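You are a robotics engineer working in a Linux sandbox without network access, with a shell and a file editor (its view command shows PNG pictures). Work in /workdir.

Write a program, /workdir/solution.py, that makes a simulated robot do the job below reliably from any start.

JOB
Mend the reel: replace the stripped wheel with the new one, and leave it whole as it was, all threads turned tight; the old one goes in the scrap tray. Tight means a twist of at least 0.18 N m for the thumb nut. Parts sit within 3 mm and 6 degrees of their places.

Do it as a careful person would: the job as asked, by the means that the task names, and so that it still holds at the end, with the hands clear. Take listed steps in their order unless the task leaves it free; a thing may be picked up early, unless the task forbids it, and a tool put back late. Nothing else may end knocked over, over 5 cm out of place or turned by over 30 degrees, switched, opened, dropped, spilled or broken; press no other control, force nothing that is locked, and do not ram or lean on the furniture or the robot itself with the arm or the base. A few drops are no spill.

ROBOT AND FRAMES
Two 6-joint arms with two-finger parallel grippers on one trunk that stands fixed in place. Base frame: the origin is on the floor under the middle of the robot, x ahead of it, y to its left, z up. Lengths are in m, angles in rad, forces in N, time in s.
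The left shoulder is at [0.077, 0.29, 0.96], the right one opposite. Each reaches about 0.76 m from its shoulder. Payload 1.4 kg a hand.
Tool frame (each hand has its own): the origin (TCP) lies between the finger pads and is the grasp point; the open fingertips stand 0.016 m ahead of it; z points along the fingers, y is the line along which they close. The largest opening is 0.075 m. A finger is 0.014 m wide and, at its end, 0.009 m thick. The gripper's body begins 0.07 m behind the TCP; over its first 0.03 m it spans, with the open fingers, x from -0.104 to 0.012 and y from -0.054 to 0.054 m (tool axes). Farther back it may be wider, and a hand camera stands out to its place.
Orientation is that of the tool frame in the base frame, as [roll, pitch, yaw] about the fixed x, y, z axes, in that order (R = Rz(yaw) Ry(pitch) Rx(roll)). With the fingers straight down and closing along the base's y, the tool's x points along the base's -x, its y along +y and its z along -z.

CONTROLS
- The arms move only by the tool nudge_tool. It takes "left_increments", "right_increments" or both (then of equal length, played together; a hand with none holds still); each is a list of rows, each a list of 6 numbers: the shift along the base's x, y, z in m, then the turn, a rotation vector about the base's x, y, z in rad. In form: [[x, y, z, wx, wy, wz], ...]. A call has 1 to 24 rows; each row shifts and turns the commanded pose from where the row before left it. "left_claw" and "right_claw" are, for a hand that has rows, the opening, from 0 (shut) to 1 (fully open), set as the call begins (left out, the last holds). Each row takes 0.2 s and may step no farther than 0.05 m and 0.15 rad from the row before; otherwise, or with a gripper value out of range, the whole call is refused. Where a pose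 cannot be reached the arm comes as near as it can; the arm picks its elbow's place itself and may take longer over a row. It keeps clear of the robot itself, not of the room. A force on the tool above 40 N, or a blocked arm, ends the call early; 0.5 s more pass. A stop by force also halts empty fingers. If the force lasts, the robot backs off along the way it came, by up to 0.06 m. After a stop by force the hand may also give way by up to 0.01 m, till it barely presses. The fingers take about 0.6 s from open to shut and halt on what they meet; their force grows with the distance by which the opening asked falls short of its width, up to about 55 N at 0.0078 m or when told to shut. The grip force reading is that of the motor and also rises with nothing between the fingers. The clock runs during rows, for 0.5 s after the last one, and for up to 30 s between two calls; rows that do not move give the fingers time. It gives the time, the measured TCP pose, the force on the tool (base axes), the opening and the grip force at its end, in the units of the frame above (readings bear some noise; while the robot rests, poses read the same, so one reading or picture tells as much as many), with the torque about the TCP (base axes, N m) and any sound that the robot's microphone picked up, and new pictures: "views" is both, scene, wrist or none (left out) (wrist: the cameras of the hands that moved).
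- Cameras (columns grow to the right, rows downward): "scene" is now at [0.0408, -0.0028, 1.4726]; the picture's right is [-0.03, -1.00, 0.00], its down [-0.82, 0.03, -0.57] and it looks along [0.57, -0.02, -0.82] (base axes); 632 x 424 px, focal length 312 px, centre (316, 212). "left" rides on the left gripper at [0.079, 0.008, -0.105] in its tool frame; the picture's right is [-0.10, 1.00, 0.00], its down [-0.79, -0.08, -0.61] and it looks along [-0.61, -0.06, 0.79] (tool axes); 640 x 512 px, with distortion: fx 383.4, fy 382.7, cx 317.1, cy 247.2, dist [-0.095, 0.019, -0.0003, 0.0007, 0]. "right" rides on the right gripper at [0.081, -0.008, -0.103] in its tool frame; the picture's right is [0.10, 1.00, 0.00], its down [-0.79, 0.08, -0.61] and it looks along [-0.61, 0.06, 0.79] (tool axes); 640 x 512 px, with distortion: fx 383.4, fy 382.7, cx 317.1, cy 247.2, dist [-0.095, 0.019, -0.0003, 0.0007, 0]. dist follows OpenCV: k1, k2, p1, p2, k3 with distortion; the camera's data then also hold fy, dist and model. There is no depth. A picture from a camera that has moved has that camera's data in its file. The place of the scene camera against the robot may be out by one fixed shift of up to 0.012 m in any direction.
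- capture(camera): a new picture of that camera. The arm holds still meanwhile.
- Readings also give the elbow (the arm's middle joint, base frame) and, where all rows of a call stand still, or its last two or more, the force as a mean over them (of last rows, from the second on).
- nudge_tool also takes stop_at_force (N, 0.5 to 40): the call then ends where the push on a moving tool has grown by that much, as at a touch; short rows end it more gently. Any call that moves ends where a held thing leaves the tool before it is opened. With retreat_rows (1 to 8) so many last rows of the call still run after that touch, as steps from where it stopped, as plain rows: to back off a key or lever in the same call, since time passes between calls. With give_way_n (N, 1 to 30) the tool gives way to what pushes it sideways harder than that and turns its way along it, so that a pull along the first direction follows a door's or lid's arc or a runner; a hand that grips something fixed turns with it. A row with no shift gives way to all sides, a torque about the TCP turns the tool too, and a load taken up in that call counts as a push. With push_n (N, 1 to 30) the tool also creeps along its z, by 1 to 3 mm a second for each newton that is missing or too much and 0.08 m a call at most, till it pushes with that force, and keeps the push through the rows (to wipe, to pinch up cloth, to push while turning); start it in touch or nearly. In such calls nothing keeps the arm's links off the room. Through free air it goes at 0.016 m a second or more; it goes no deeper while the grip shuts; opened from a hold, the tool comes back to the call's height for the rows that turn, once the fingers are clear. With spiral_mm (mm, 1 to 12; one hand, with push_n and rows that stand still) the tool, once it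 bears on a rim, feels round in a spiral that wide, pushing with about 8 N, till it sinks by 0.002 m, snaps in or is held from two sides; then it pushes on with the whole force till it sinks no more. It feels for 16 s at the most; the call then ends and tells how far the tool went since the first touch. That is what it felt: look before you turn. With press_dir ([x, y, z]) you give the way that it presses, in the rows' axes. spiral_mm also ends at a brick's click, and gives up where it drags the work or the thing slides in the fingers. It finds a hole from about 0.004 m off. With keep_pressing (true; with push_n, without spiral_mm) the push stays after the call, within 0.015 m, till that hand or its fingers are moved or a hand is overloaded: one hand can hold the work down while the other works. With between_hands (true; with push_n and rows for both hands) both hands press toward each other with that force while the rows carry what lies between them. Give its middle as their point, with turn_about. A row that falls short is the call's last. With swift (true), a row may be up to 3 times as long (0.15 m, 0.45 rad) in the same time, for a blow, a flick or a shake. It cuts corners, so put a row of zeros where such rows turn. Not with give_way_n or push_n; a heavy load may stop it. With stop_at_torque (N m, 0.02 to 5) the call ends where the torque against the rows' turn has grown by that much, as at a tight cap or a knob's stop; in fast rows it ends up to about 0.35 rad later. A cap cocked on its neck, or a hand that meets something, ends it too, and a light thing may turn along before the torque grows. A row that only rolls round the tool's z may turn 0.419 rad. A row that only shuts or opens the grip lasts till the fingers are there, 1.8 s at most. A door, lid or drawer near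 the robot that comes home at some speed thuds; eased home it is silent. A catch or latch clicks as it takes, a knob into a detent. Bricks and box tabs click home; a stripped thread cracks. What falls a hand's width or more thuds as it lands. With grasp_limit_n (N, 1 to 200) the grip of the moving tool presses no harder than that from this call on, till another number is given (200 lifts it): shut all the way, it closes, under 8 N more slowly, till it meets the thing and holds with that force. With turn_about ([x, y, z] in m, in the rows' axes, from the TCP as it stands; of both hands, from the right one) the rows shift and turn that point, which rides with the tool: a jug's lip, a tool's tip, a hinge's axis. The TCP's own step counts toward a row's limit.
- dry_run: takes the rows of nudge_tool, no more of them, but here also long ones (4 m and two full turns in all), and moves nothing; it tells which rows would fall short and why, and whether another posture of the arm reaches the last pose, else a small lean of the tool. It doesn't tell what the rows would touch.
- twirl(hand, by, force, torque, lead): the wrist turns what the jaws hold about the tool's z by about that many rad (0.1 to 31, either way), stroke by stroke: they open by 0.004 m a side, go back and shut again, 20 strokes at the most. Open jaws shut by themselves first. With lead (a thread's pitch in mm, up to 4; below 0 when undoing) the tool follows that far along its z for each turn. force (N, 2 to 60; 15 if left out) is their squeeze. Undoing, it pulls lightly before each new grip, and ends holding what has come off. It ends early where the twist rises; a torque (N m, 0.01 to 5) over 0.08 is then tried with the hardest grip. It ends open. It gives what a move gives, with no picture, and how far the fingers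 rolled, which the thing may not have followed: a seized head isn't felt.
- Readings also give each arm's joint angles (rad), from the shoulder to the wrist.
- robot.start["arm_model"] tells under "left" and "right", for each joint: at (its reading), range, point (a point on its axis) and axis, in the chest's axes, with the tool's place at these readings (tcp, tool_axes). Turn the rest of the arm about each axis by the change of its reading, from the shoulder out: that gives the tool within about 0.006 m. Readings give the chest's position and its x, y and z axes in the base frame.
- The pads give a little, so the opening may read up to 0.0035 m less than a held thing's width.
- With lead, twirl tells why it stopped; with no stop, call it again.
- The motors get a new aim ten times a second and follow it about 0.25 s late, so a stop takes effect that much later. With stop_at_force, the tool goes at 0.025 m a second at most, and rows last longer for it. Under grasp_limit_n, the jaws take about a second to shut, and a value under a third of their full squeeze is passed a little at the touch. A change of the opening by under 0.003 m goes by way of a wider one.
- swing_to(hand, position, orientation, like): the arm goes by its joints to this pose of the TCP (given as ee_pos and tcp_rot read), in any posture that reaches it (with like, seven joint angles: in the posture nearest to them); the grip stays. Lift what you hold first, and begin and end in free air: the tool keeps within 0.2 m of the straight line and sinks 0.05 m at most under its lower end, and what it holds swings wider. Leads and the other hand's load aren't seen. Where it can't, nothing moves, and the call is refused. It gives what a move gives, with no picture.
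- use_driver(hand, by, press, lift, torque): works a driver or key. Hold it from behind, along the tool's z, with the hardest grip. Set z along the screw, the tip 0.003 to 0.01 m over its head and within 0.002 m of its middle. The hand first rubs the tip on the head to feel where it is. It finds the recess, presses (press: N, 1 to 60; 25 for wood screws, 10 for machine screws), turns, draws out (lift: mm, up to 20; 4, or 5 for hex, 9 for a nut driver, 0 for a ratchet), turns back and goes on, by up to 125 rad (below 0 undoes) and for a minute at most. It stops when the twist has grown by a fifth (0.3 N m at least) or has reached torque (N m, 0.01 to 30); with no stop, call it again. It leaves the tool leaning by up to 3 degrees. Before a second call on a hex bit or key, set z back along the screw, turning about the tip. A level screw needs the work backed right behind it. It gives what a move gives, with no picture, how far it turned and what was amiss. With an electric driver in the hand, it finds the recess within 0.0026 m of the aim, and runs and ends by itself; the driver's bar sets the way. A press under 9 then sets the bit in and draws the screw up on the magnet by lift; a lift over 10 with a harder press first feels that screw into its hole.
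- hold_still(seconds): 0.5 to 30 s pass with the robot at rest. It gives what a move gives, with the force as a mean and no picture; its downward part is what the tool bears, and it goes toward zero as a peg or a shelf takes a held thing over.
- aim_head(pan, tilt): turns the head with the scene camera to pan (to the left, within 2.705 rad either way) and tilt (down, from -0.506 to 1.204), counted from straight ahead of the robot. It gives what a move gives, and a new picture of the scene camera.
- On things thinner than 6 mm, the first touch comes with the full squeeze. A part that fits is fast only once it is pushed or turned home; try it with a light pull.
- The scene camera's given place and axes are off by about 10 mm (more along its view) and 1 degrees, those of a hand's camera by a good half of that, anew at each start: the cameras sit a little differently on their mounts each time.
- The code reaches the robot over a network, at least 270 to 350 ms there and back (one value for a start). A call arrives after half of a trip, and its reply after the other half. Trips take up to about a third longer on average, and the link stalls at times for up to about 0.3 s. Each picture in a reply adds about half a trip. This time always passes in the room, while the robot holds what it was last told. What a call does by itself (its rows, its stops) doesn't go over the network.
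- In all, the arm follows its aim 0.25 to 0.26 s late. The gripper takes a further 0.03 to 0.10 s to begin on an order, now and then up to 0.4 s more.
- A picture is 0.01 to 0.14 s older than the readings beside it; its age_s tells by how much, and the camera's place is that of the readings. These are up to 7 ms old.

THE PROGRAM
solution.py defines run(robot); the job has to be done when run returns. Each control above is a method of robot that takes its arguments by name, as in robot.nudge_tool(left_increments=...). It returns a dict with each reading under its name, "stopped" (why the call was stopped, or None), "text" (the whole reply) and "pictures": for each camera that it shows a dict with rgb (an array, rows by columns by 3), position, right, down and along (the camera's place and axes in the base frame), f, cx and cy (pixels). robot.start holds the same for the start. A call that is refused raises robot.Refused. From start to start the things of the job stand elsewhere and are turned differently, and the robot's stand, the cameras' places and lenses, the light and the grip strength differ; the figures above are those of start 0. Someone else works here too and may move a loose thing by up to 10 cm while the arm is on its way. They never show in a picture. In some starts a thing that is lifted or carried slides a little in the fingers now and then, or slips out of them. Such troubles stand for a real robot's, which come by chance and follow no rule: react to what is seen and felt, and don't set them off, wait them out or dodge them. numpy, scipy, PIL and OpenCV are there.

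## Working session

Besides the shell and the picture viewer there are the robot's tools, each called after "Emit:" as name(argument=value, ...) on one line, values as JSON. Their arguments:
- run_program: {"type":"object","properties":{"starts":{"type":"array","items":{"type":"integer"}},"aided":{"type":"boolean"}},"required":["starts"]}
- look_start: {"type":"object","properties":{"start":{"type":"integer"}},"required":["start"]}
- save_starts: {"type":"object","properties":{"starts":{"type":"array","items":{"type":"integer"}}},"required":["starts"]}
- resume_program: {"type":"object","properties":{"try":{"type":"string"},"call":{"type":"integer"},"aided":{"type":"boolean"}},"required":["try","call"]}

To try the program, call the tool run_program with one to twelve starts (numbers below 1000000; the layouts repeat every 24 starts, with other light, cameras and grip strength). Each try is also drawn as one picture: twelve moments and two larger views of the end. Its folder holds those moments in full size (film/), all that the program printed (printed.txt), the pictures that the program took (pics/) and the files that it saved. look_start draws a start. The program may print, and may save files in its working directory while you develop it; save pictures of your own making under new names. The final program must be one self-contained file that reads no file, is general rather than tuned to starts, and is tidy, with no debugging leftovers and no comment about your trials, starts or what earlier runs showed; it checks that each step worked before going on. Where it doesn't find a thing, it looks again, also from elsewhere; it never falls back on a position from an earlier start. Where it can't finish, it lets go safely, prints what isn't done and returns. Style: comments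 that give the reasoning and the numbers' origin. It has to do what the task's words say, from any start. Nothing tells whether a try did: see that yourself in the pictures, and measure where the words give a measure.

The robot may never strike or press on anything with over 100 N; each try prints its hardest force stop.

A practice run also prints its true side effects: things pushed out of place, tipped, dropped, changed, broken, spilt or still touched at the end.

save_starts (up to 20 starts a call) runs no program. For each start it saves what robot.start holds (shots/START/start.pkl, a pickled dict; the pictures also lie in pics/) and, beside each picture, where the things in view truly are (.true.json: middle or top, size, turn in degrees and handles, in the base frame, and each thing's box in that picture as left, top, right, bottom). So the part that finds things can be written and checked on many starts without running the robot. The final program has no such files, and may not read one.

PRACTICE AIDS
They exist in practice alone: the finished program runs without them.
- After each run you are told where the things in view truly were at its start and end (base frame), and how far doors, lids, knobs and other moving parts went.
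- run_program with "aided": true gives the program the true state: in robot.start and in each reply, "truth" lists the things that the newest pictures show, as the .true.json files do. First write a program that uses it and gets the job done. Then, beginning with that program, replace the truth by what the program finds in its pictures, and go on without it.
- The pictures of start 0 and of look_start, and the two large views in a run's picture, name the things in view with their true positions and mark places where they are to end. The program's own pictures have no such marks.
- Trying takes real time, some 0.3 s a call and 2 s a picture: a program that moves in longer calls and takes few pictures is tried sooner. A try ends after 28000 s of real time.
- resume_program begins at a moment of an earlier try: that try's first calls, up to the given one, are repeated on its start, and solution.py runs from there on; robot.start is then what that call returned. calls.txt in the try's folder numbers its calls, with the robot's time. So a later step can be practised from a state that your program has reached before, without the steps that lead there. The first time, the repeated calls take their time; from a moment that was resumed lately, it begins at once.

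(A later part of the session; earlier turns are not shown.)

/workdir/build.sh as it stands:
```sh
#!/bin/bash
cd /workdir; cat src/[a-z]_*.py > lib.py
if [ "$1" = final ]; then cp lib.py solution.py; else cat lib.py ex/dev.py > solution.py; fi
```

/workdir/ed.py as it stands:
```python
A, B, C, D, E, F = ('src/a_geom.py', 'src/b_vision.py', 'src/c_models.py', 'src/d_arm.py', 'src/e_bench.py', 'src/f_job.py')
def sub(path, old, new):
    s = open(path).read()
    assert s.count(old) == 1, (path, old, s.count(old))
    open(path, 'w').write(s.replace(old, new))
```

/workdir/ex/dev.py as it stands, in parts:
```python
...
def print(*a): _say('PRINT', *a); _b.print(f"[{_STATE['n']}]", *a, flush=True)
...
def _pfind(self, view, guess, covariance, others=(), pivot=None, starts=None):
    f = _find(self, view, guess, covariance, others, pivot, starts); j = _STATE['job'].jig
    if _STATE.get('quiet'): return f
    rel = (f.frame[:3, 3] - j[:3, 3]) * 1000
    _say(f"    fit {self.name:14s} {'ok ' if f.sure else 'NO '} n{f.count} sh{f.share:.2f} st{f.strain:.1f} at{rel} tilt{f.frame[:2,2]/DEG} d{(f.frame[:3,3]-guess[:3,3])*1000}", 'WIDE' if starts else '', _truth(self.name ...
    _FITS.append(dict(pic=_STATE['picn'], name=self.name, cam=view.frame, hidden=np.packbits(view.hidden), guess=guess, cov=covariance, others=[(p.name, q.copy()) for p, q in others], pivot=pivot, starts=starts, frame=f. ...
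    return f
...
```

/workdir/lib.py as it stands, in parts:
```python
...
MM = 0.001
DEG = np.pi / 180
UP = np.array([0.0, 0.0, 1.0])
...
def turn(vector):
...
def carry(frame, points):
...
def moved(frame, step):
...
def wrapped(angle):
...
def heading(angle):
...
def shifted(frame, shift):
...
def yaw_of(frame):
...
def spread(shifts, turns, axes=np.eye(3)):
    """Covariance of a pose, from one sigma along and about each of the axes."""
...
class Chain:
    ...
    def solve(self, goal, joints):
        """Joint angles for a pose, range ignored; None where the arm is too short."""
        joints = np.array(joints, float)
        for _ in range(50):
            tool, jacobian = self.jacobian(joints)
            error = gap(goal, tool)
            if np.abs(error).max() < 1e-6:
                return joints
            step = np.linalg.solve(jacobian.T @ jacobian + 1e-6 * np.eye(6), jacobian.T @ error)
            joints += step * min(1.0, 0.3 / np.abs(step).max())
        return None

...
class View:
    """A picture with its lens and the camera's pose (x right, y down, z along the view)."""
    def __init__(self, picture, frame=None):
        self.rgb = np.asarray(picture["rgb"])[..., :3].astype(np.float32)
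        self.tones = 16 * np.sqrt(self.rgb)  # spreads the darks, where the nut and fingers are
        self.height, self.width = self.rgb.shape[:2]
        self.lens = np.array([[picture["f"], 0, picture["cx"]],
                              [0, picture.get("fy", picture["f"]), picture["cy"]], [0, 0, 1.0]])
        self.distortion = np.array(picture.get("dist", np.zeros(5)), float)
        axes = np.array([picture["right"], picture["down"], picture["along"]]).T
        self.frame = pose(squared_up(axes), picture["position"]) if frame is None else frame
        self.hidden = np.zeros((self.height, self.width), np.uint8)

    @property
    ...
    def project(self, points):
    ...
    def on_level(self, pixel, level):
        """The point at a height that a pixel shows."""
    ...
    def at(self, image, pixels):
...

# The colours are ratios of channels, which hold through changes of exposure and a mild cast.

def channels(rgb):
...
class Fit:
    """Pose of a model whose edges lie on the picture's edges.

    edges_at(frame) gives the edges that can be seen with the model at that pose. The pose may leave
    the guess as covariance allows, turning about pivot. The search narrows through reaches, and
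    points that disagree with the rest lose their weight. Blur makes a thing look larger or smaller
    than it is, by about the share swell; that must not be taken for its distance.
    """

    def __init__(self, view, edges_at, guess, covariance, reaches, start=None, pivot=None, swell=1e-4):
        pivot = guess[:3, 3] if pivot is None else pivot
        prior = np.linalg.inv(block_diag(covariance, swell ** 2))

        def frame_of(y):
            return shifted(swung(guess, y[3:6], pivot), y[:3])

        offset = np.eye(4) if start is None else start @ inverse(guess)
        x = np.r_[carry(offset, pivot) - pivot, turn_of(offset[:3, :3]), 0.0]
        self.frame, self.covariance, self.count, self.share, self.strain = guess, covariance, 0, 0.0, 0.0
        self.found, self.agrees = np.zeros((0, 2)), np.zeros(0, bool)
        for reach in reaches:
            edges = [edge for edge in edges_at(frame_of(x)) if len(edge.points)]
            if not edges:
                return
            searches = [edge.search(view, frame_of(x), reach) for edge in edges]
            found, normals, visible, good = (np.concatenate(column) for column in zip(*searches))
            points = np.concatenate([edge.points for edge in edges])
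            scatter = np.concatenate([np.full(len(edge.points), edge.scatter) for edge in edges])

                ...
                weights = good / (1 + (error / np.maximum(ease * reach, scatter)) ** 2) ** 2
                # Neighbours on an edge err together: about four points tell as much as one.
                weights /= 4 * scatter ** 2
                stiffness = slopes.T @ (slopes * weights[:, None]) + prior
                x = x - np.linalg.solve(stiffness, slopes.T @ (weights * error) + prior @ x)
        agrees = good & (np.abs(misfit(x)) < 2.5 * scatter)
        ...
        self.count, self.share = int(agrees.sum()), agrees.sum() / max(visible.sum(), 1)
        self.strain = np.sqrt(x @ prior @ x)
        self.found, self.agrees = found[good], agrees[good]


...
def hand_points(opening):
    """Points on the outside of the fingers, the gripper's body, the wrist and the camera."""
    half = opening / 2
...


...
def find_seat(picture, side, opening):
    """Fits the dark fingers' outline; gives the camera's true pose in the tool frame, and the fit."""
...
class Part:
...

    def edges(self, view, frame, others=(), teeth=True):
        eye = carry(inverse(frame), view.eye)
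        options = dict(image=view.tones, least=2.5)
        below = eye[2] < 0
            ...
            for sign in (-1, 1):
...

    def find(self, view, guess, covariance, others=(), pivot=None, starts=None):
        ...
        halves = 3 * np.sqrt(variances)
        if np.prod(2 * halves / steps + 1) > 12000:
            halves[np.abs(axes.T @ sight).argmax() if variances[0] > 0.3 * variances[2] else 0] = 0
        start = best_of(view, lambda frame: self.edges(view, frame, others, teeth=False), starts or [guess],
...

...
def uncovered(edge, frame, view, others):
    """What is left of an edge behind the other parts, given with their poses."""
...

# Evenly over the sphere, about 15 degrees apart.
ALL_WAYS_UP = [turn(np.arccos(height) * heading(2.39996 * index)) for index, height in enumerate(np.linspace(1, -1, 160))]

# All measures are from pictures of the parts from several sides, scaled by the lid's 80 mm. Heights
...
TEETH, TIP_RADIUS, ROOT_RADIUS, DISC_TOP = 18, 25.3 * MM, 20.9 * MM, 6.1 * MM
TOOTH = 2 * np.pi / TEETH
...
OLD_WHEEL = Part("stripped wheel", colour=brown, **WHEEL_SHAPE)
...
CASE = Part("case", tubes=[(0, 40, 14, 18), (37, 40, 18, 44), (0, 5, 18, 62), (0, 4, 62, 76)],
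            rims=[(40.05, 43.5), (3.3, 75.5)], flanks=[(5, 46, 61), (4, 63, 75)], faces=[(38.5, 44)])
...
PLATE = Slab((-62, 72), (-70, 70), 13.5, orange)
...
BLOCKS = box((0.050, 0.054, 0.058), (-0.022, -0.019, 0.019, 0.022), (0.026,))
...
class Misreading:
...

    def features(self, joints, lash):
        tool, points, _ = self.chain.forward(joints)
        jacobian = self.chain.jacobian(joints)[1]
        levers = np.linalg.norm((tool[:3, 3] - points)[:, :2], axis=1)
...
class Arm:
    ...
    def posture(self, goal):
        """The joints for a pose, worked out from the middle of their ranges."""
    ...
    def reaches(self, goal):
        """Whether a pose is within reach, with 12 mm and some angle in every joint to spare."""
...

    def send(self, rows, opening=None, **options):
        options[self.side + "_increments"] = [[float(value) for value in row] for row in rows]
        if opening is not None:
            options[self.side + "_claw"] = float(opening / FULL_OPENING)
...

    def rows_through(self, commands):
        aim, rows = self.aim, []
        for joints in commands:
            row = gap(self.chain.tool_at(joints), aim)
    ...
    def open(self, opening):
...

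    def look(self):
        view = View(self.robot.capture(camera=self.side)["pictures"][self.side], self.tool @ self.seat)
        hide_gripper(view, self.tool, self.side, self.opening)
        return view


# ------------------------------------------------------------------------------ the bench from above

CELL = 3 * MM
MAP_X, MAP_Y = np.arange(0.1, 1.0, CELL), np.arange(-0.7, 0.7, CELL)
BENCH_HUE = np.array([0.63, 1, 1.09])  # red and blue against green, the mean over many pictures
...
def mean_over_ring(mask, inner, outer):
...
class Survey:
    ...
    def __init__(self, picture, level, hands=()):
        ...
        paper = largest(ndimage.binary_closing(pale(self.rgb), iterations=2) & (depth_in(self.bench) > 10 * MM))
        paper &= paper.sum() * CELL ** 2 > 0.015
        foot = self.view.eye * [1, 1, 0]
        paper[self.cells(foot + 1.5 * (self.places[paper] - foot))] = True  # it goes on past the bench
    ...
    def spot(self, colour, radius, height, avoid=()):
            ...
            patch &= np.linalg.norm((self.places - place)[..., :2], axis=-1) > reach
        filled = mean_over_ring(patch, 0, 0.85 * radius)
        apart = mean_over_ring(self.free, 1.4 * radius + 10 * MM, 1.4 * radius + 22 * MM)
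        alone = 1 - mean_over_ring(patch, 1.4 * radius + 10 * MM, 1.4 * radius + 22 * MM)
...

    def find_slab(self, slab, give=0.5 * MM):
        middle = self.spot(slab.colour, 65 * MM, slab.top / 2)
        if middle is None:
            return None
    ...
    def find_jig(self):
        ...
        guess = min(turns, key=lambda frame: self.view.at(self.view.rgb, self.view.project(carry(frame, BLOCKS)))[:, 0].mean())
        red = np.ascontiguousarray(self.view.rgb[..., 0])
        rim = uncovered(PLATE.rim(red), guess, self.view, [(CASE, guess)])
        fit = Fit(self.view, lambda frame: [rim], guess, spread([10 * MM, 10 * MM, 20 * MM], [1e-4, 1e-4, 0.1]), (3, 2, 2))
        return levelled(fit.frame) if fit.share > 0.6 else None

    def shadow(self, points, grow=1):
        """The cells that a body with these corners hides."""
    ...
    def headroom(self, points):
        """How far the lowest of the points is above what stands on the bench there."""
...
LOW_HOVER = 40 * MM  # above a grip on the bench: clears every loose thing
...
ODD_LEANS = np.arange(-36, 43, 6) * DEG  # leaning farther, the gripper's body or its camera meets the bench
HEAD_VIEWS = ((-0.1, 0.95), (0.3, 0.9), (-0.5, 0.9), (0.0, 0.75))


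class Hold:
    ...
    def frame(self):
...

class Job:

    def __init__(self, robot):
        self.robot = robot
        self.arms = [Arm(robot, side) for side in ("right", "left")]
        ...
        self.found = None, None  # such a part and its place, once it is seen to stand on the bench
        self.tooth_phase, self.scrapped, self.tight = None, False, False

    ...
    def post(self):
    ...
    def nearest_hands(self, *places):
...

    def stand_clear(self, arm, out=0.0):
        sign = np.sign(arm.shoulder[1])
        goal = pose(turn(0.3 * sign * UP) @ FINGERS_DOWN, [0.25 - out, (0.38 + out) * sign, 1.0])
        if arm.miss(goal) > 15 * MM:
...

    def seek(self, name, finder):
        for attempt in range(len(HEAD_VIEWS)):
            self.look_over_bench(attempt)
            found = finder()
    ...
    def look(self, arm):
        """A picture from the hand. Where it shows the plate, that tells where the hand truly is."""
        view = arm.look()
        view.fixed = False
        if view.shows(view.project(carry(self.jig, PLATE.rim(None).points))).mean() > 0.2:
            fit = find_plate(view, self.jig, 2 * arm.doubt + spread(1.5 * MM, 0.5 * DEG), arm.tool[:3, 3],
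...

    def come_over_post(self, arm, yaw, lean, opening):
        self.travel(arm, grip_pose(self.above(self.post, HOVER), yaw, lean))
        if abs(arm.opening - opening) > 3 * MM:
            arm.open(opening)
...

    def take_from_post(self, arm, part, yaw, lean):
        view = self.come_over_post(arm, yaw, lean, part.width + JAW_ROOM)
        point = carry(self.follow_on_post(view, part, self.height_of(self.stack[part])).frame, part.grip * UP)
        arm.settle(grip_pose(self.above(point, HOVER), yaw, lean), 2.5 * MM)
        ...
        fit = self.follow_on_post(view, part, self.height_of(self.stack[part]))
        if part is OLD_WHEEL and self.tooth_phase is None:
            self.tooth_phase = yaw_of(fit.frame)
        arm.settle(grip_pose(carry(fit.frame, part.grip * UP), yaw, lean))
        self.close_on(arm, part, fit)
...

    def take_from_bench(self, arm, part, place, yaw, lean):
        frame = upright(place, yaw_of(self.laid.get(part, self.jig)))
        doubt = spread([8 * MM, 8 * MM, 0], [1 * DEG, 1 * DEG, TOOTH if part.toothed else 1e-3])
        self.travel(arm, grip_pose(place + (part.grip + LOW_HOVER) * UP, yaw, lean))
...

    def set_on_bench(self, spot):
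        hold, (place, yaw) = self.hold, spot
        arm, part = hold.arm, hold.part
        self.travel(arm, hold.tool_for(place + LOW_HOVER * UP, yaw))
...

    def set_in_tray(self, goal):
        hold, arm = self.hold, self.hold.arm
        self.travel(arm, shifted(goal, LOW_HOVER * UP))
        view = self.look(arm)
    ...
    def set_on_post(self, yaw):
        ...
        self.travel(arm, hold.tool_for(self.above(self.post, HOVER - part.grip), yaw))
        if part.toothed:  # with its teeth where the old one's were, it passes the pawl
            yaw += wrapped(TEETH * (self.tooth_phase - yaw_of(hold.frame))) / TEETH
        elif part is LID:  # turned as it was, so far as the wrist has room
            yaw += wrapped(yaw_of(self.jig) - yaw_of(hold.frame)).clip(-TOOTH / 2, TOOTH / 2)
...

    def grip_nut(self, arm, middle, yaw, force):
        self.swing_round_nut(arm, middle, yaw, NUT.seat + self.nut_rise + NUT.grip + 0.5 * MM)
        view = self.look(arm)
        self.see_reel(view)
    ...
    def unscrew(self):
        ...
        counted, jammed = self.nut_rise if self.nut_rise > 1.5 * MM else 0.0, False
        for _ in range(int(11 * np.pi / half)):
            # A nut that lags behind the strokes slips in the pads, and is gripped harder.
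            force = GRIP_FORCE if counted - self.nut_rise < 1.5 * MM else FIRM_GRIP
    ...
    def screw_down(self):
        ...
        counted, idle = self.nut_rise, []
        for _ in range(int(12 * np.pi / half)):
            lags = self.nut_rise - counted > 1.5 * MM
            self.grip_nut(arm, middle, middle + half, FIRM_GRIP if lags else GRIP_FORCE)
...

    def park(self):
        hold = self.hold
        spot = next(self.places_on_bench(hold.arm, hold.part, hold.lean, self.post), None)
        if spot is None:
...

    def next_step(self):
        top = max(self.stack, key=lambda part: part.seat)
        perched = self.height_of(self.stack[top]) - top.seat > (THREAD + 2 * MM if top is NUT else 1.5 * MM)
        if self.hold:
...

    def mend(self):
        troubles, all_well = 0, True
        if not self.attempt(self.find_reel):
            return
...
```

```bash
cd /workdir; cat > t36.py <<'EOF'
from ed import *
sub(F, '''        if part.toothed:  # with its teeth where the old one's were, it passes the pawl
            yaw += wrapped(TEETH * (self.tooth_phase - yaw_of(hold.frame))) / TEETH
''', '''        if part.toothed:  # it passes the pawl as the old one stood, with a gap between teeth toward the lug
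            yaw += wrapped(TEETH * (yaw_of(self.jig) + TOOTH / 2 - yaw_of(hold.frame))) / TEETH
''')
sub(F, '''        if part is OLD_WHEEL and self.tooth_phase is None:
            self.tooth_phase = yaw_of(fit.frame)
''', '')
sub(F, "self.tooth_phase, self.scrapped, self.tight = None, False, False", "self.scrapped, self.tight = False, False")
EOF
python t36.py; sh build.sh; awk 'length > 116 {print FILENAME":"FNR": "length}' src/*.py | wc -l; awk 'length > 120 {print FILENAME":"FNR": "$0}' src/*.py; grep -n " $" src/*.py; python - <<'EOF'
import ast, re, collections
src = open('/workdir/lib.py').read(); tree = ast.parse(src)
names = collections.Counter(re.findall(r'[A-Za-z_]\w*', src))
defs = [n.name for n in ast.walk(tree) if isinstance(n, (ast.FunctionDef, ast.ClassDef))]
defs += [t.id for n in ast.walk(tree) if isinstance(n, ast.Assign) for x in n.targets for t in ast.walk(x) if isinstance(t, ast.Name)]
print('once:', sorted({d for d in defs if names[d] < 2}))
stores = {n.attr for n in ast.walk(tree) if isinstance(n, ast.Attribute) and isinstance(n.ctx, ast.Store)}
loads = {n.attr for n in ast.walk(tree) if isinstance(n, ast.Attribute) and isinstance(n.ctx, ast.Load)}
print('attrs never read:', stores - loads)
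for f in ast.walk(tree):
    if isinstance(f, ast.FunctionDef):
        st = {n.id for n in ast.walk(f) if isinstance(n, ast.Name) and isinstance(n.ctx, ast.Store)} | {a.arg for a in f.args.args}
        ld = {n.id for n in ast.walk(f) if isinstance(n, ast.Name) and isinstance(n.ctx, ast.Load)}
        un = st - ld - {'_', 'self'}
        if un: print(f.name, un)
EOF
```

```text
19
src/b_vision.py:35:         ray = self.frame[:3, :3] @ np.append(cv2.undistortPoints(np.array([[pixel]], float), self.lens, self.distortion), 1)
src/c_models.py:220:                 scored.append((score.max(), shifted(frame, view.on_level((column * shrink, row * shrink), middle[2]) - middle)))
src/c_models.py:247: ALL_WAYS_UP = [turn(np.arccos(height) * heading(2.39996 * index)) for index, height in enumerate(np.linspace(1, -1, 160))]
src/e_bench.py:92:         guess = min(turns, key=lambda frame: self.view.at(self.view.rgb, self.view.project(carry(frame, BLOCKS)))[:, 0].mean())
src/e_bench.py:95:         fit = Fit(self.view, lambda frame: [rim], guess, spread([10 * MM, 10 * MM, 20 * MM], [1e-4, 1e-4, 0.1]), (3, 2, 2))
src/f_job.py:137:                 arm.seat, fit = find_seat(self.robot.capture(camera=arm.side)["pictures"][arm.side], arm.side, arm.opening)
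src/f_job.py:238:                 if self.survey.headroom(body) > 10 * MM and arm.reaches(low) and arm.reaches(shifted(low, LOW_HOVER * UP)):
src/f_job.py:579:         for turned, arm, lean in product((swing, swing / 2, 0), self.nearest_hands(point), np.array([10, 25, 40]) * DEG):
src/f_job.py:664:             plans.append((cost + abs(lean - 10 * DEG) + 3 * abs(local[1, 2]) + handle / 2, handle, yaw, lean, last_lean))
once: []
attrs never read: {'agrees'}
```

```bash
cd /workdir; cp -r src src_029; cat > t36.py <<'EOF'
from ed import *
s = open(A).read()
open(A, 'w').write('''"""Mends the ratchet reel.

The thumb nut and the lid come off and wait on the bench, the stripped wheel goes into the scrap tray,
the new wheel goes onto the post, and the lid and the nut go back on; the nut is turned tight.

The arms read their own place millimetres and degrees wrong, while the nut fits its stud within half a
millimetre. So all work is done in the frame of the reel's plate: the head camera finds things roughly,
and every picture from a hand that shows the plate tells where that hand truly is. Parts are measured by
fitting their outlines, also while they are in the fingers. Job keeps note of where each part is and
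picks the next step from that, so after a trouble it goes on from what is then seen.

Lengths are in m and angles in rad; poses are 4 x 4 matrices.
"""

''' + s)
sub(A, '''        for _ in range(50):
            tool, jacobian''', '''        for _ in range(50):  # damped Newton steps, kept short so that the arm stays in its posture
            tool, jacobian''')
sub(B, '''        ray = self.frame[:3, :3] @ np.append(cv2.undistortPoints(np.array([[pixel]], float), self.lens, self.distortion), 1)
''', '''        ideal = cv2.undistortPoints(np.array([[pixel]], float), self.lens, self.distortion)
        ray = self.frame[:3, :3] @ np.append(ideal, 1)
''')
sub(B, '''# The colours are ratios of channels, which hold through changes of exposure and a mild cast.
''', '''# The colours are mostly ratios of channels, which hold through changes of exposure and a mild cast. The
# limits lie between the pixel values of the things to be told apart: the bench (teal), the plate (orange),
# the tray (scarlet), the new and the stripped wheel (azure, brown), lid and case (pale) and the nut (black).
''')
sub(B, '''        self.found, self.agrees = np.zeros((0, 2)), np.zeros(0, bool)
''', '')
sub(B, '''        self.found, self.agrees = found[good], agrees[good]
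''', '')
sub(B, '''    than it is, by about the share swell; that must not be taken for its distance.
''', '''    than it is, by about the share swell; that must not be taken for its distance.

    count and share tell how many of the points in sight agree with the pose, and strain how many sigma
    it lies from the guess.
''')
sub(B, '''        self.strain = np.sqrt(x @ prior @ x)''', '''        self.strain = np.sqrt(x @ prior @ x)''')
sub(B, '''self.count, self.share, self.strain = guess, covariance, 0, 0.0, 0.0
''', '''self.count, self.share, self.strain = guess, covariance, 0, 0.0, 0.0
        self.sure = False  # for the one who knows the model to judge
''')

sub(C, '''                scored.append((score.max(), shifted(frame, view.on_level((column * shrink, row * shrink), middle[2]) - middle)))
''', '''                found = view.on_level((column * shrink, row * shrink), middle[2])
                scored.append((score.max(), shifted(frame, found - middle)))
''')
sub(C, '''# Evenly over the sphere, about 15 degrees apart.
ALL_WAYS_UP = [turn(np.arccos(height) * heading(2.39996 * index)) for index, height in enumerate(np.linspace(1, -1, 160))]
''', '''# Evenly over the sphere, about 15 degrees apart: a spiral that goes on by the golden angle.
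ALL_WAYS_UP = [turn(np.arccos(height) * heading(2.39996 * index))
               for index, height in enumerate(np.linspace(1, -1, 160))]
''')
sub(C, '''    """Points on the outside of the fingers, the gripper's body, the wrist and the camera."""''',
 '''    """Points on the outside of the fingers, the gripper's body, the wrist and the camera, as drawn."""''')
sub(C, '''        if np.prod(2 * halves / steps + 1) > 12000:
''', '''        if np.prod(2 * halves / steps + 1) > 12000:  # too many to try: one direction is left to the fit
''')
sub(C, '''    def edges(self, view, frame, others=(), teeth=True):
''', '''    def edges(self, view, frame, others=(), teeth=True):
        """Its edges that show in a view, a point about every 4 mm on the rims."""
''')

sub(D, '''    def features(self, joints, lash):
''', '''    def features(self, joints, lash):
        """How each source of error, at one sigma, moves the tool in this posture."""
''')
sub(D, '''    def rows_through(self, commands):
''', '''    def rows_through(self, commands):
        """Rows within the robot's limits (0.05 m, 0.15 rad), and one at rest, as the arm follows late."""
''')
sub(D, '''    def send(self, rows, opening=None, **options):
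''', '''    def send(self, rows, opening=None, **options):
        """One call of the robot; keeps count of the command, and notices a part that has left the fingers."""
''')

sub(E, '''        guess = min(turns, key=lambda frame: self.view.at(self.view.rgb, self.view.project(carry(frame, BLOCKS)))[:, 0].mean())
        red = np.ascontiguousarray(self.view.rgb[..., 0])
        rim = uncovered(PLATE.rim(red), guess, self.view, [(CASE, guess)])
        fit = Fit(self.view, lambda frame: [rim], guess, spread([10 * MM, 10 * MM, 20 * MM], [1e-4, 1e-4, 0.1]), (3, 2, 2))
''', '''        red = np.ascontiguousarray(self.view.rgb[..., 0])
        guess = min(turns, key=lambda frame: self.view.at(red, self.view.project(carry(frame, BLOCKS))).mean())
        rim = uncovered(PLATE.rim(red), guess, self.view, [(CASE, guess)])
        doubt = spread([10 * MM, 10 * MM, 20 * MM], [1e-4, 1e-4, 0.1])
        fit = Fit(self.view, lambda frame: [rim], guess, doubt, (3, 2, 2))
''')
sub(E, '''CELL = 3 * MM
''', '''CELL = 3 * MM  # about one pixel of the head camera on the bench
''')
sub(E, '''        paper &= paper.sum() * CELL ** 2 > 0.015
''', '''        paper &= paper.sum() * CELL ** 2 > 0.015  # three times the lid's area
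''')
sub(E, '''        filled = mean_over_ring(patch, 0, 0.85 * radius)
''', '''        # A loose thing fills its circle, and has bare bench round it and no more of its colour.
        filled = mean_over_ring(patch, 0, 0.85 * radius)
''')
sub(E, '''    def find_slab(self, slab, give=0.5 * MM):
''', '''    def find_slab(self, slab, give=0.5 * MM):
        """The pose of the plate or the tray, which may stand higher or lower by give; None if not seen."""
''')

sub(F, '''                arm.seat, fit = find_seat(self.robot.capture(camera=arm.side)["pictures"][arm.side], arm.side, arm.opening)
''', '''                arm.seat, fit = find_seat(arm.capture(), arm.side, arm.opening)
''')
sub(D, '''    def look(self):
        view = View(self.robot.capture(camera=self.side)["pictures"][self.side], self.tool @ self.seat)
''', '''    def capture(self):
        return self.robot.capture(camera=self.side)["pictures"][self.side]

    def look(self):
        view = View(self.capture(), self.tool @ self.seat)
''')
sub(F, '''                if self.survey.headroom(body) > 10 * MM and arm.reaches(low) and arm.reaches(shifted(low, LOW_HOVER * UP)):
''', '''                within_reach = arm.reaches(low) and arm.reaches(shifted(low, LOW_HOVER * UP))
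                if within_reach and self.survey.headroom(body) > 10 * MM:
''')
sub(F, '''        for turned, arm, lean in product((swing, swing / 2, 0), self.nearest_hands(point), np.array([10, 25, 40]) * DEG):
''', '''        leans = np.array([10, 25, 40]) * DEG
        for turned, arm, lean in product((swing, swing / 2, 0), self.nearest_hands(point), leans):
''')
sub(F, '''            plans.append((cost + abs(lean - 10 * DEG) + 3 * abs(local[1, 2]) + handle / 2, handle, yaw, lean, last_lean))
''', '''            cost += abs(lean - 10 * DEG) + 3 * abs(local[1, 2]) + handle / 2  # an easy, square, usual grip is best
            plans.append((cost, handle, yaw, lean, last_lean))
''')
sub(F, '''HEAD_VIEWS = ((-0.1, 0.95), (0.3, 0.9), (-0.5, 0.9), (0.0, 0.75))
''', '''HEAD_VIEWS = ((-0.1, 0.95), (0.3, 0.9), (-0.5, 0.9), (0.0, 0.75))  # pan and tilt: ahead, left, right, farther
''')
sub(F, '''class Job:

''', '''class Job:
    """What is known of the bench, and the steps of the work."""

''')
sub(F, '''    def stand_clear(self, arm, out=0.0):
''', '''    def stand_clear(self, arm, out=0.0):
        """Puts a hand beside its shoulder, out of the head camera's view of the bench."""
''')
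sub(F, '''    def seek(self, name, finder):
''', '''    def seek(self, name, finder):
        """Looks from the head, from one angle after another, until finder gives something."""
''')
sub(F, '''    def come_over_post(self, arm, yaw, lean, opening):
''', '''    def come_over_post(self, arm, yaw, lean, opening):
        """Brings the open hand over the post; gives a view in which both plate and reel were found."""
''')
sub(F, '''    def take_from_post(self, arm, part, yaw, lean):
''', '''    def take_from_post(self, arm, part, yaw, lean):
        """Takes the lid or a wheel by its hub, and draws it straight up off the post."""
''')
sub(F, '''    def take_from_bench(self, arm, part, place, yaw, lean):
''', '''    def take_from_bench(self, arm, part, place, yaw, lean):
        """Comes down on a part in three steps, and looks before each, since it may have been moved."""
''')
sub(F, '''    def set_on_bench(self, spot):
''', '''    def set_on_bench(self, spot):
        """Stands the held part on a place that is seen to be still free."""
''')
sub(F, '''    def set_in_tray(self, goal):
''', '''    def set_in_tray(self, goal):
        """Stands the stripped wheel on the tray's floor, and sees that it lies there."""
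''')
sub(F, '''    def grip_nut(self, arm, middle, yaw, force):
''', '''    def grip_nut(self, arm, middle, yaw, force):
        """Turns the open hand to the start of a stroke, sees how high the nut stands, and grips it."""
''')
sub(F, '''        for _ in range(int(11 * np.pi / half)):
''', '''        for _ in range(int(11 * np.pi / half)):  # six turns free it; strokes for eleven allow for slipping
''')
sub(F, '''        for _ in range(int(12 * np.pi / half)):
''', '''        for _ in range(int(12 * np.pi / half)):  # strokes for twice the thread's six turns
''')
sub(F, '''    def park(self):
''', '''    def park(self):
        """Puts what is in the hand down on the bench."""
''')
sub(F, '''    def next_step(self):
''', '''    def next_step(self):
        """Does what the present state calls for; a part that sits too high on the post is taken off again."""
''')
sub(F, '''    def mend(self):
''', '''    def mend(self):
        """Takes step after step until the nut is tight, or the troubles have become too many."""
''')
sub(B, '''        self.hidden = np.zeros((self.height, self.width), np.uint8)
''', '''        self.hidden = np.zeros((self.height, self.width), np.uint8)  # pixels that show the robot itself
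        self.fixed = False  # whether the plate in the picture has told where the camera is
''')
sub(F, '''        view = arm.look()
        view.fixed = False
''', '''        view = arm.look()
''')
sub(D, '''        return view

''', '''        return view


''') if not open(D).read().endswith('view\n\n\n') else None
EOF
python t36.py; sed -i 's/found=f.found, agrees=f.agrees/count=f.count, share=f.share/g' ex/dev.py; sh build.sh; grep -n -B3 "^# ------------------------------------------------------------------------------" lib.py | cut -c1-60; awk 'length > 120 {print FILENAME":"FNR": "$0}' src/*.py; python -c "import solution"
```

```text
27-FINGERS_DOWN = np.diag([-1.0, 1.0, -1.0])
28-
29-
30:# -------------------------------------------------------
--
183-        return -1.0 if joints is None else np.minimum(jo
184-
185-
186:# ------------------------------------------------------
--
297-    return (rgb.max(-1) < 125) & (red > 0.82 * green) & 
298-
299-
300:# ------------------------------------------------------
--
430-    return best[1]
431-
432-
433:# ------------------------------------------------------
--
521-    view.hidden |= view.mask_of(carry(tool, box((-0.09, 
522-
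523-
524:# ------------------------------------------------------
--
706-LEAD = PITCH / (2 * np.pi)  # per rad
707-
708-
709:# ------------------------------------------------------
--
770-    return fit
771-
772-
773:# ------------------------------------------------------
--
1090-        return view
1091-
1092-
1093:# -----------------------------------------------------
--
1240-        return places[roomy][cost[roomy].argsort()]
1241-
1242-
1243:# -----------------------------------------------------
```

Emit:
run_program(starts=[1051,1052,1053,1054,1055,1056,1057,1058,1059,1060,1061,1062], aided=true)

```text
start 1051: the program ran to its end; ended at 895 s after 383 calls; force stops 0; side effects: none; picture: runs/030_start1051/film.png
truly, at the start (base frame, m): reel case middle [0.451, -0.17, 0.785], turned -90.0 degrees; new wheel middle [0.465, -0.35, 0.752], turned -17.0 degrees; reel lid middle [0.44, -0.17, 0.79], turned -90.0 degrees; thumb nut middle [0.44, -0.17, 0.809], turned -90.0 degrees; scrap tray top [0.55, 0.02, 0.744], turned -90.0 degrees; scrap tray middle [0.55, 0.02, 0.755], turned -90.0 degrees
truly, at the end (base frame, m): reel case middle [0.451, -0.169, 0.785], turned -91.0 degrees; new wheel middle [0.439, -0.169, 0.77], turned 13.0 degrees; reel lid middle [0.44, -0.168, 0.79], turned -92.0 degrees; thumb nut middle [0.44, -0.169, 0.809], turned -84.0 degrees; stripped wheel middle [0.533, 0.008, 0.756], turned -73.0 degrees; scrap tray top [0.55, 0.02, 0.744], turned -90.0 degrees
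[383] The reel is mended.

start 1052: the program ran to its end; ended at 1039 s after 452 calls; force stops 0; side effects: none; picture: runs/030_start1052/film.png
truly, at the start (base frame, m): reel case middle [0.501, 0.03, 0.785], turned -90.0 degrees; new wheel middle [0.623, 0.092, 0.752], turned 156.0 degrees; reel lid middle [0.49, 0.03, 0.79], turned -90.0 degrees; thumb nut middle [0.49, 0.03, 0.809], turned -90.0 degrees; scrap tray top [0.6, 0.22, 0.744], turned -90.0 degrees; scrap tray middle [0.6, 0.22, 0.755], turned -90.0 degrees
truly, at the end (base frame, m): reel case middle [0.501, 0.031, 0.785], turned -91.0 degrees; reel lid middle [0.489, 0.031, 0.79], turned -92.0 degrees; thumb nut middle [0.49, 0.031, 0.809], turned -141.0 degrees; stripped wheel middle [0.586, 0.224, 0.756], turned -64.0 degrees; scrap tray top [0.6, 0.22, 0.744], turned -90.0 degrees
[232] The new wheel is held up 58 mm above its seat; lining it up again.
[452] The reel is mended.

start 1053: the program ran to its end; ended at 888 s after 373 calls; force stops 0; side effects: none; picture: runs/030_start1053/film.png
truly, at the start (base frame, m): reel case middle [0.501, -0.17, 0.785], turned -90.0 degrees; new wheel middle [0.587, -0.262, 0.752], turned 101.0 degrees; reel lid middle [0.49, -0.17, 0.79], turned -90.0 degrees; thumb nut middle [0.49, -0.17, 0.809], turned -90.0 degrees; scrap tray top [0.6, 0.02, 0.744], turned -90.0 degrees; scrap tray middle [0.6, 0.02, 0.755], turned -90.0 degrees
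truly, at the end (base frame, m): reel case middle [0.501, -0.169, 0.785], turned -92.0 degrees; new wheel middle [0.49, -0.169, 0.77], turned 112.0 degrees; reel lid middle [0.49, -0.169, 0.79], turned -92.0 degrees; thumb nut middle [0.49, -0.169, 0.809], turned -80.0 degrees; stripped wheel middle [0.588, 0.013, 0.756], turned -77.0 degrees; scrap tray top [0.6, 0.02, 0.744], turned -90.0 degrees
[373] The reel is mended.

start 1054: the program ran to its end; ended at 989 s after 425 calls; force stops 0; side effects: none; picture: runs/030_start1054/film.png
truly, at the start (base frame, m): reel case middle [0.501, -0.07, 0.785], turned -90.0 degrees; new wheel middle [0.502, -0.266, 0.752], turned 125.0 degrees; reel lid middle [0.49, -0.07, 0.79], turned -90.0 degrees; thumb nut middle [0.49, -0.07, 0.809], turned -90.0 degrees; scrap tray top [0.6, 0.12, 0.744], turned -90.0 degrees; scrap tray middle [0.6, 0.12, 0.755], turned -90.0 degrees
truly, at the end (base frame, m): reel case middle [0.501, -0.069, 0.785], turned -91.0 degrees; new wheel middle [0.489, -0.069, 0.77], turned 148.0 degrees; reel lid middle [0.489, -0.069, 0.79], turned -92.0 degrees; thumb nut middle [0.49, -0.069, 0.809], turned -127.0 degrees; stripped wheel middle [0.585, 0.108, 0.756], turned -78.0 degrees; scrap tray top [0.6, 0.12, 0.744], turned -90.0 degrees
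[284] The thumb nut is held up 5 mm above its seat; lining it up again.
[425] The reel is mended.

start 1055: the program ran to its end; ended at 906 s after 379 calls; force stops 0; side effects: none; picture: runs/030_start1055/film.png
truly, at the start (base frame, m): reel case middle [0.451, -0.17, 0.785], turned -90.0 degrees; new wheel middle [0.511, -0.324, 0.752], turned -98.0 degrees; reel lid middle [0.44, -0.17, 0.79], turned -90.0 degrees; thumb nut middle [0.44, -0.17, 0.809], turned -90.0 degrees; scrap tray top [0.55, 0.02, 0.744], turned -90.0 degrees; scrap tray middle [0.55, 0.02, 0.755], turned -90.0 degrees
truly, at the end (base frame, m): reel case middle [0.451, -0.169, 0.785], turned -92.0 degrees; new wheel middle [0.44, -0.168, 0.77], turned -75.0 degrees; reel lid middle [0.44, -0.169, 0.79], turned -92.0 degrees; thumb nut middle [0.44, -0.169, 0.809], turned -85.0 degrees; stripped wheel middle [0.528, 0.006, 0.756], turned -74.0 degrees; scrap tray top [0.55, 0.02, 0.744], turned -90.0 degrees
[379] The reel is mended.

start 1056: the program ran to its end; ended at 1117 s after 508 calls; force stops 0; side effects: none; picture: runs/030_start1056/film.png
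truly, at the start (base frame, m): reel case middle [0.501, 0.03, 0.785], turned -90.0 degrees; new wheel middle [0.548, -0.18, 0.752], turned 139.0 degrees; reel lid middle [0.49, 0.03, 0.79], turned -90.0 degrees; thumb nut middle [0.49, 0.03, 0.809], turned -90.0 degrees; scrap tray top [0.6, 0.22, 0.744], turned -90.0 degrees; scrap tray middle [0.6, 0.22, 0.755], turned -90.0 degrees
truly, at the end (base frame, m): reel case middle [0.501, 0.031, 0.785], turned -92.0 degrees; reel lid middle [0.49, 0.031, 0.79], turned -91.0 degrees; thumb nut middle [0.49, 0.031, 0.809], turned -141.0 degrees; stripped wheel middle [0.588, 0.222, 0.756], turned -64.0 degrees; scrap tray top [0.6, 0.22, 0.744], turned -90.0 degrees
[508] The reel is mended.

start 1057: the program ran to its end; ended at 1027 s after 430 calls; force stops 0; side effects: none; picture: runs/030_start1057/film.png
truly, at the start (base frame, m): reel case middle [0.501, -0.07, 0.785], turned -90.0 degrees; new wheel middle [0.548, -0.223, 0.752], turned 80.0 degrees; reel lid middle [0.49, -0.07, 0.79], turned -90.0 degrees; thumb nut middle [0.49, -0.07, 0.809], turned -90.0 degrees; scrap tray top [0.6, 0.12, 0.744], turned -90.0 degrees; scrap tray middle [0.6, 0.12, 0.755], turned -90.0 degrees; leaflet middle [0.721, -0.19, 0.873], turned -88.0 degrees
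truly, at the end (base frame, m): reel case middle [0.501, -0.069, 0.785], turned -92.0 degrees; reel lid middle [0.49, -0.068, 0.79], turned -89.0 degrees; thumb nut middle [0.49, -0.069, 0.809], turned -132.0 degrees; stripped wheel middle [0.6, 0.121, 0.756], turned -68.0 degrees; scrap tray top [0.6, 0.12, 0.744], turned -90.0 degrees
[189] Trouble: the new wheel is not where it was.
[430] The reel is mended.

start 1058: the program ran to its end; ended at 945 s after 390 calls; force stops 0; side effects: none; picture: runs/030_start1058/film.png
truly, at the start (base frame, m): reel case middle [0.501, 0.03, 0.785], turned -90.0 degrees; new wheel middle [0.611, -0.06, 0.752], turned -140.0 degrees; reel lid middle [0.49, 0.03, 0.79], turned -90.0 degrees; thumb nut middle [0.49, 0.03, 0.809], turned -90.0 degrees; scrap tray top [0.6, 0.22, 0.744], turned -90.0 degrees; scrap tray middle [0.6, 0.22, 0.755], turned -90.0 degrees
truly, at the end (base frame, m): reel case middle [0.501, 0.031, 0.785], turned -92.0 degrees; reel lid middle [0.49, 0.032, 0.79], turned 55.0 degrees; thumb nut middle [0.49, 0.031, 0.809], turned -83.0 degrees; stripped wheel middle [0.588, 0.222, 0.756], turned -64.0 degrees; scrap tray top [0.6, 0.22, 0.744], turned -90.0 degrees
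[390] The reel is mended.

start 1059: the program ran to its end; ended at 897 s after 385 calls; force stops 0; side effects: none; picture: runs/030_start1059/film.png
truly, at the start (base frame, m): reel case middle [0.501, -0.12, 0.785], turned -90.0 degrees; new wheel middle [0.45, -0.248, 0.752], turned -26.0 degrees; reel lid middle [0.49, -0.12, 0.79], turned -90.0 degrees; thumb nut middle [0.49, -0.12, 0.809], turned -90.0 degrees; scrap tray top [0.6, 0.07, 0.744], turned -90.0 degrees; scrap tray middle [0.6, 0.07, 0.755], turned -90.0 degrees
truly, at the end (base frame, m): reel case middle [0.501, -0.119, 0.785], turned -92.0 degrees; new wheel middle [0.49, -0.119, 0.77], turned -11.0 degrees; reel lid middle [0.49, -0.119, 0.79], turned -84.0 degrees; thumb nut middle [0.49, -0.119, 0.809], turned -83.0 degrees; stripped wheel middle [0.588, 0.059, 0.756], turned -80.0 degrees; scrap tray top [0.6, 0.07, 0.744], turned -90.0 degrees
[385] The reel is mended.

start 1060: the program ran to its end; ended at 917 s after 388 calls; force stops 0; side effects: none; picture: runs/030_start1060/film.png
truly, at the start (base frame, m): reel case middle [0.501, -0.17, 0.785], turned -90.0 degrees; new wheel middle [0.483, -0.319, 0.752], turned 164.0 degrees; reel lid middle [0.49, -0.17, 0.79], turned -90.0 degrees; thumb nut middle [0.49, -0.17, 0.809], turned -90.0 degrees; scrap tray top [0.6, 0.02, 0.744], turned -90.0 degrees; scrap tray middle [0.6, 0.02, 0.755], turned -90.0 degrees
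truly, at the end (base frame, m): reel case middle [0.501, -0.169, 0.785], turned -91.0 degrees; new wheel middle [0.49, -0.168, 0.77], turned -174.0 degrees; reel lid middle [0.49, -0.168, 0.79], turned -92.0 degrees; thumb nut middle [0.49, -0.169, 0.809], turned -88.0 degrees; stripped wheel middle [0.583, 0.008, 0.756], turned -76.0 degrees; scrap tray top [0.6, 0.02, 0.744], turned -90.0 degrees
[388] The reel is mended.

start 1061: the program ran to its end; ended at 877 s after 386 calls; force stops 0; side effects: none; picture: runs/030_start1061/film.png
truly, at the start (base frame, m): reel case middle [0.401, -0.17, 0.785], turned -90.0 degrees; new wheel middle [0.386, -0.32, 0.752], turned 152.0 degrees; reel lid middle [0.39, -0.17, 0.79], turned -90.0 degrees; thumb nut middle [0.39, -0.17, 0.809], turned -90.0 degrees; scrap tray top [0.5, 0.02, 0.744], turned -90.0 degrees; scrap tray middle [0.5, 0.02, 0.755], turned -90.0 degrees; leaflet middle [0.651, -0.281, 0.873], turned -100.0 degrees
truly, at the end (base frame, m): reel case middle [0.401, -0.169, 0.785], turned -92.0 degrees; new wheel middle [0.389, -0.169, 0.77], turned 167.0 degrees; reel lid middle [0.389, -0.168, 0.79], turned -88.0 degrees; thumb nut middle [0.39, -0.169, 0.809], turned -85.0 degrees; stripped wheel middle [0.485, 0.009, 0.756], turned -72.0 degrees; scrap tray top [0.5, 0.02, 0.744], turned -90.0 degrees; leaflet middle [0.651, -0.281, 0.873], turned -100.0 degrees
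[386] The reel is mended.

start 1062: the program ran to its end; ended at 991 s after 427 calls; force stops 0; side effects: none; picture: runs/030_start1062/film.png
truly, at the start (base frame, m): reel case middle [0.501, -0.07, 0.785], turned -90.0 degrees; new wheel middle [0.493, -0.207, 0.752], turned 125.0 degrees; reel lid middle [0.49, -0.07, 0.79], turned -90.0 degrees; thumb nut middle [0.49, -0.07, 0.809], turned -90.0 degrees; scrap tray top [0.6, 0.12, 0.744], turned -90.0 degrees; scrap tray middle [0.6, 0.12, 0.755], turned -90.0 degrees
truly, at the end (base frame, m): reel case middle [0.501, -0.069, 0.785], turned -92.0 degrees; reel lid middle [0.49, -0.068, 0.79], turned -91.0 degrees; thumb nut middle [0.49, -0.069, 0.809], turned -121.0 degrees; stripped wheel middle [0.601, 0.121, 0.756], turned -64.0 degrees; scrap tray top [0.6, 0.12, 0.744], turned -90.0 degrees
[261] Trouble: the thumb nut is not where it was.
[427] The reel is mended.
```

```bash
cd /workdir; python t41.py 030; for s in 1051 1052 1054 1056 1057 1062; do echo "== $s"; awk '/screw_down/{f=1} f' runs/030_start$s/log.txt | grep -E "turn_nut ->|contact|fit thumb|!!" | sed -E 's/^\[ *([0-9]+)[^]]*\] */\1 /' | awk '/fit thumb/{match($0,/at\[[^]]*\]/); a=substr($0,RSTART,RLENGTH); n=split(a,b," "); match($0,/T\[.*/); printf "\n%s z%s %s", $1, b[n], substr($0,RSTART+10)} /contact/{printf " %s", $(NF-1)} /turn_nut/{printf " %s", $4} /!!/{printf " STOP"}' | tail -5; echo; done
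```

```text
030_start1051 old -87 case -88 -89 | new over 3 seated 4 | lid -90 before lift -89 over -89 seated -89 end -92
030_start1052 old -88 case -88 -89 | new over -1 seated -1 | lid -90 before lift -88 over -88 seated -88 end -92
030_start1053 old -89 case -89 -90 | new over 3 seated 3 | lid -90 before lift -88 over -89 seated -89 end -92
030_start1054 old -88 case -88 -89 | new over -1 seated -1 | lid -90 before lift -88 over -88 seated -88 end -92
030_start1055 old -88 case -89 -89 | new over -2 seated -2 | lid -90 before lift -87 over -87 seated -87 end -92
030_start1056 old -87 case -88 -89 | new over 7 seated 6 | lid -90 before lift -87 over -86 seated -86 end -91
030_start1057 old -88 case -88 -90 | new over -1 seated -1 | lid -90 before lift -88 over -87 seated -87 end -89
030_start1058 old -88 case -89 -90 | new over -6 seated -7 | lid -90 before lift 59 over 59 seated 59 end 55
030_start1059 old -91 case -91 -91 | new over 1 seated 1 | lid -90 before lift -91 over -84 seated -83 end -84
030_start1060 old -87 case -88 -89 | new over -2 seated -2 | lid -90 before lift -86 over -87 seated -88 end -92
030_start1061 old -88 case -89 -90 | new over -4 seated -4 | lid -90 before lift -88 over -87 seated -87 end -88
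030_start1062 old -88 case -88 -89 | new over -2 seated -3 | lid -90 before lift -88 over -87 seated -87 end -91
== 1051
351 z63.64] 69.  811.] y167 t0 tw0.07 (-3.069,
357 z] 69.  811.] y-8 t0 tw0.05 (-3.070,
363 z62.42] 69.  810.] y176 t0 tw0.09 (-3.065,
370 z61.88] 69.  810.] y1 t0 STOP tw-0.14 (-1.302, tw0.25 (-0.049, tw0.34 (-0.045, tw0.34 (-0.046, tw0.42 (-0.040,
382 z61.55] 69.  809.] y-84 t0
== 1052
415 z62.95] . 811.] y5 t0 tw0.09 (-2.273,
421 z62.91] . 811.] y-125 t0 tw0.08 (-2.266,
429 z62.38] . 810.] y105 t0 tw0.08 (-2.271,
435 z62.23] . 810.] y-25 t0 STOP tw-0.10 (-1.997, tw0.21 (-0.060, tw0.34 (-0.043, tw0.34 (-0.047, tw0.37 (-0.043, tw0.46 (-0.041,
451 z61.25] . 809.] y-141 t0
== 1054
388 z63.65] . 811.] y108 t0 tw0.08 (-2.794,
394 z63.15] . 811.] y-52 t0 tw0.06 (-2.784,
401 z63.11] . 810.] y149 t0 tw0.05 (-2.791,
411 z61.97] . 810.] y-10 t0 STOP tw-0.24 (-2.099, tw0.18 (-0.056, tw0.37 (-0.036, tw0.38 (-0.038, tw0.39 (-0.035, tw0.40 (-0.031,
424 z61.75] . 809.] y-127 t0
== 1056
465 z] . 810.] y158 t0 tw0.11 (-1.742,
471 z61.89] . 810.] y57 t0 tw0.08 (-1.739,
477 z61.53] . 810.] y-41 t0 STOP tw0.03 (-1.520, tw0.30 (-0.059, tw0.31 (-0.057, tw0.36 (-0.050,
487 z62.95] . 809.] y-136 t0 STOP tw-0.18 (-0.046, tw0.22 (-0.061, tw0.35 (-0.047, tw0.27 (-0.053, tw0.22 (-0.054, tw0.23 (-0.057, tw0.32 (-0.046, tw0.37 (-0.038, tw0.43 (-0.034, tw0.49 (-0.033,
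507 z60.87] . 809.] y-141 t0
== 1057
391 z63.28] . 811.] y106 t0 tw0.06 (-2.793,
397 z62.79] . 811.] y-54 t0 tw0.07 (-2.786,
404 z62.15] . 810.] y146 t0 tw0.11 (-2.794,
410 z61.56] . 810.] y-13 t0 STOP tw-0.03 (-1.813, tw0.29 (-0.061, tw0.32 (-0.056, tw0.40 (-0.052, tw0.39 (-0.045, tw0.41 (-0.046, tw0.33 (-0.054, tw0.30 (-0.057, tw0.25 (-0.061, tw0.39 (-0.050, tw0.38 (-0.039, tw0.47 (-0.042,
429 z61.24] . 809.] y-132 t0
== 1062
393 z63.75] . 811.] y115 t0 tw0.06 (-2.789,
399 z63.46] . 811.] y-44 t0 tw0.06 (-2.791,
406 z62.72] . 810.] y157 t0 tw0.05 (-2.794,
412 z62.15] . 810.] y-4 t0 STOP tw-0.05 (-1.884, tw0.24 (-0.059, tw0.30 (-0.055, tw0.32 (-0.048, tw0.37 (-0.045, tw0.40 (-0.045, tw0.47 (-0.044,
426 z61.77] . 809.] y-121 t0
```

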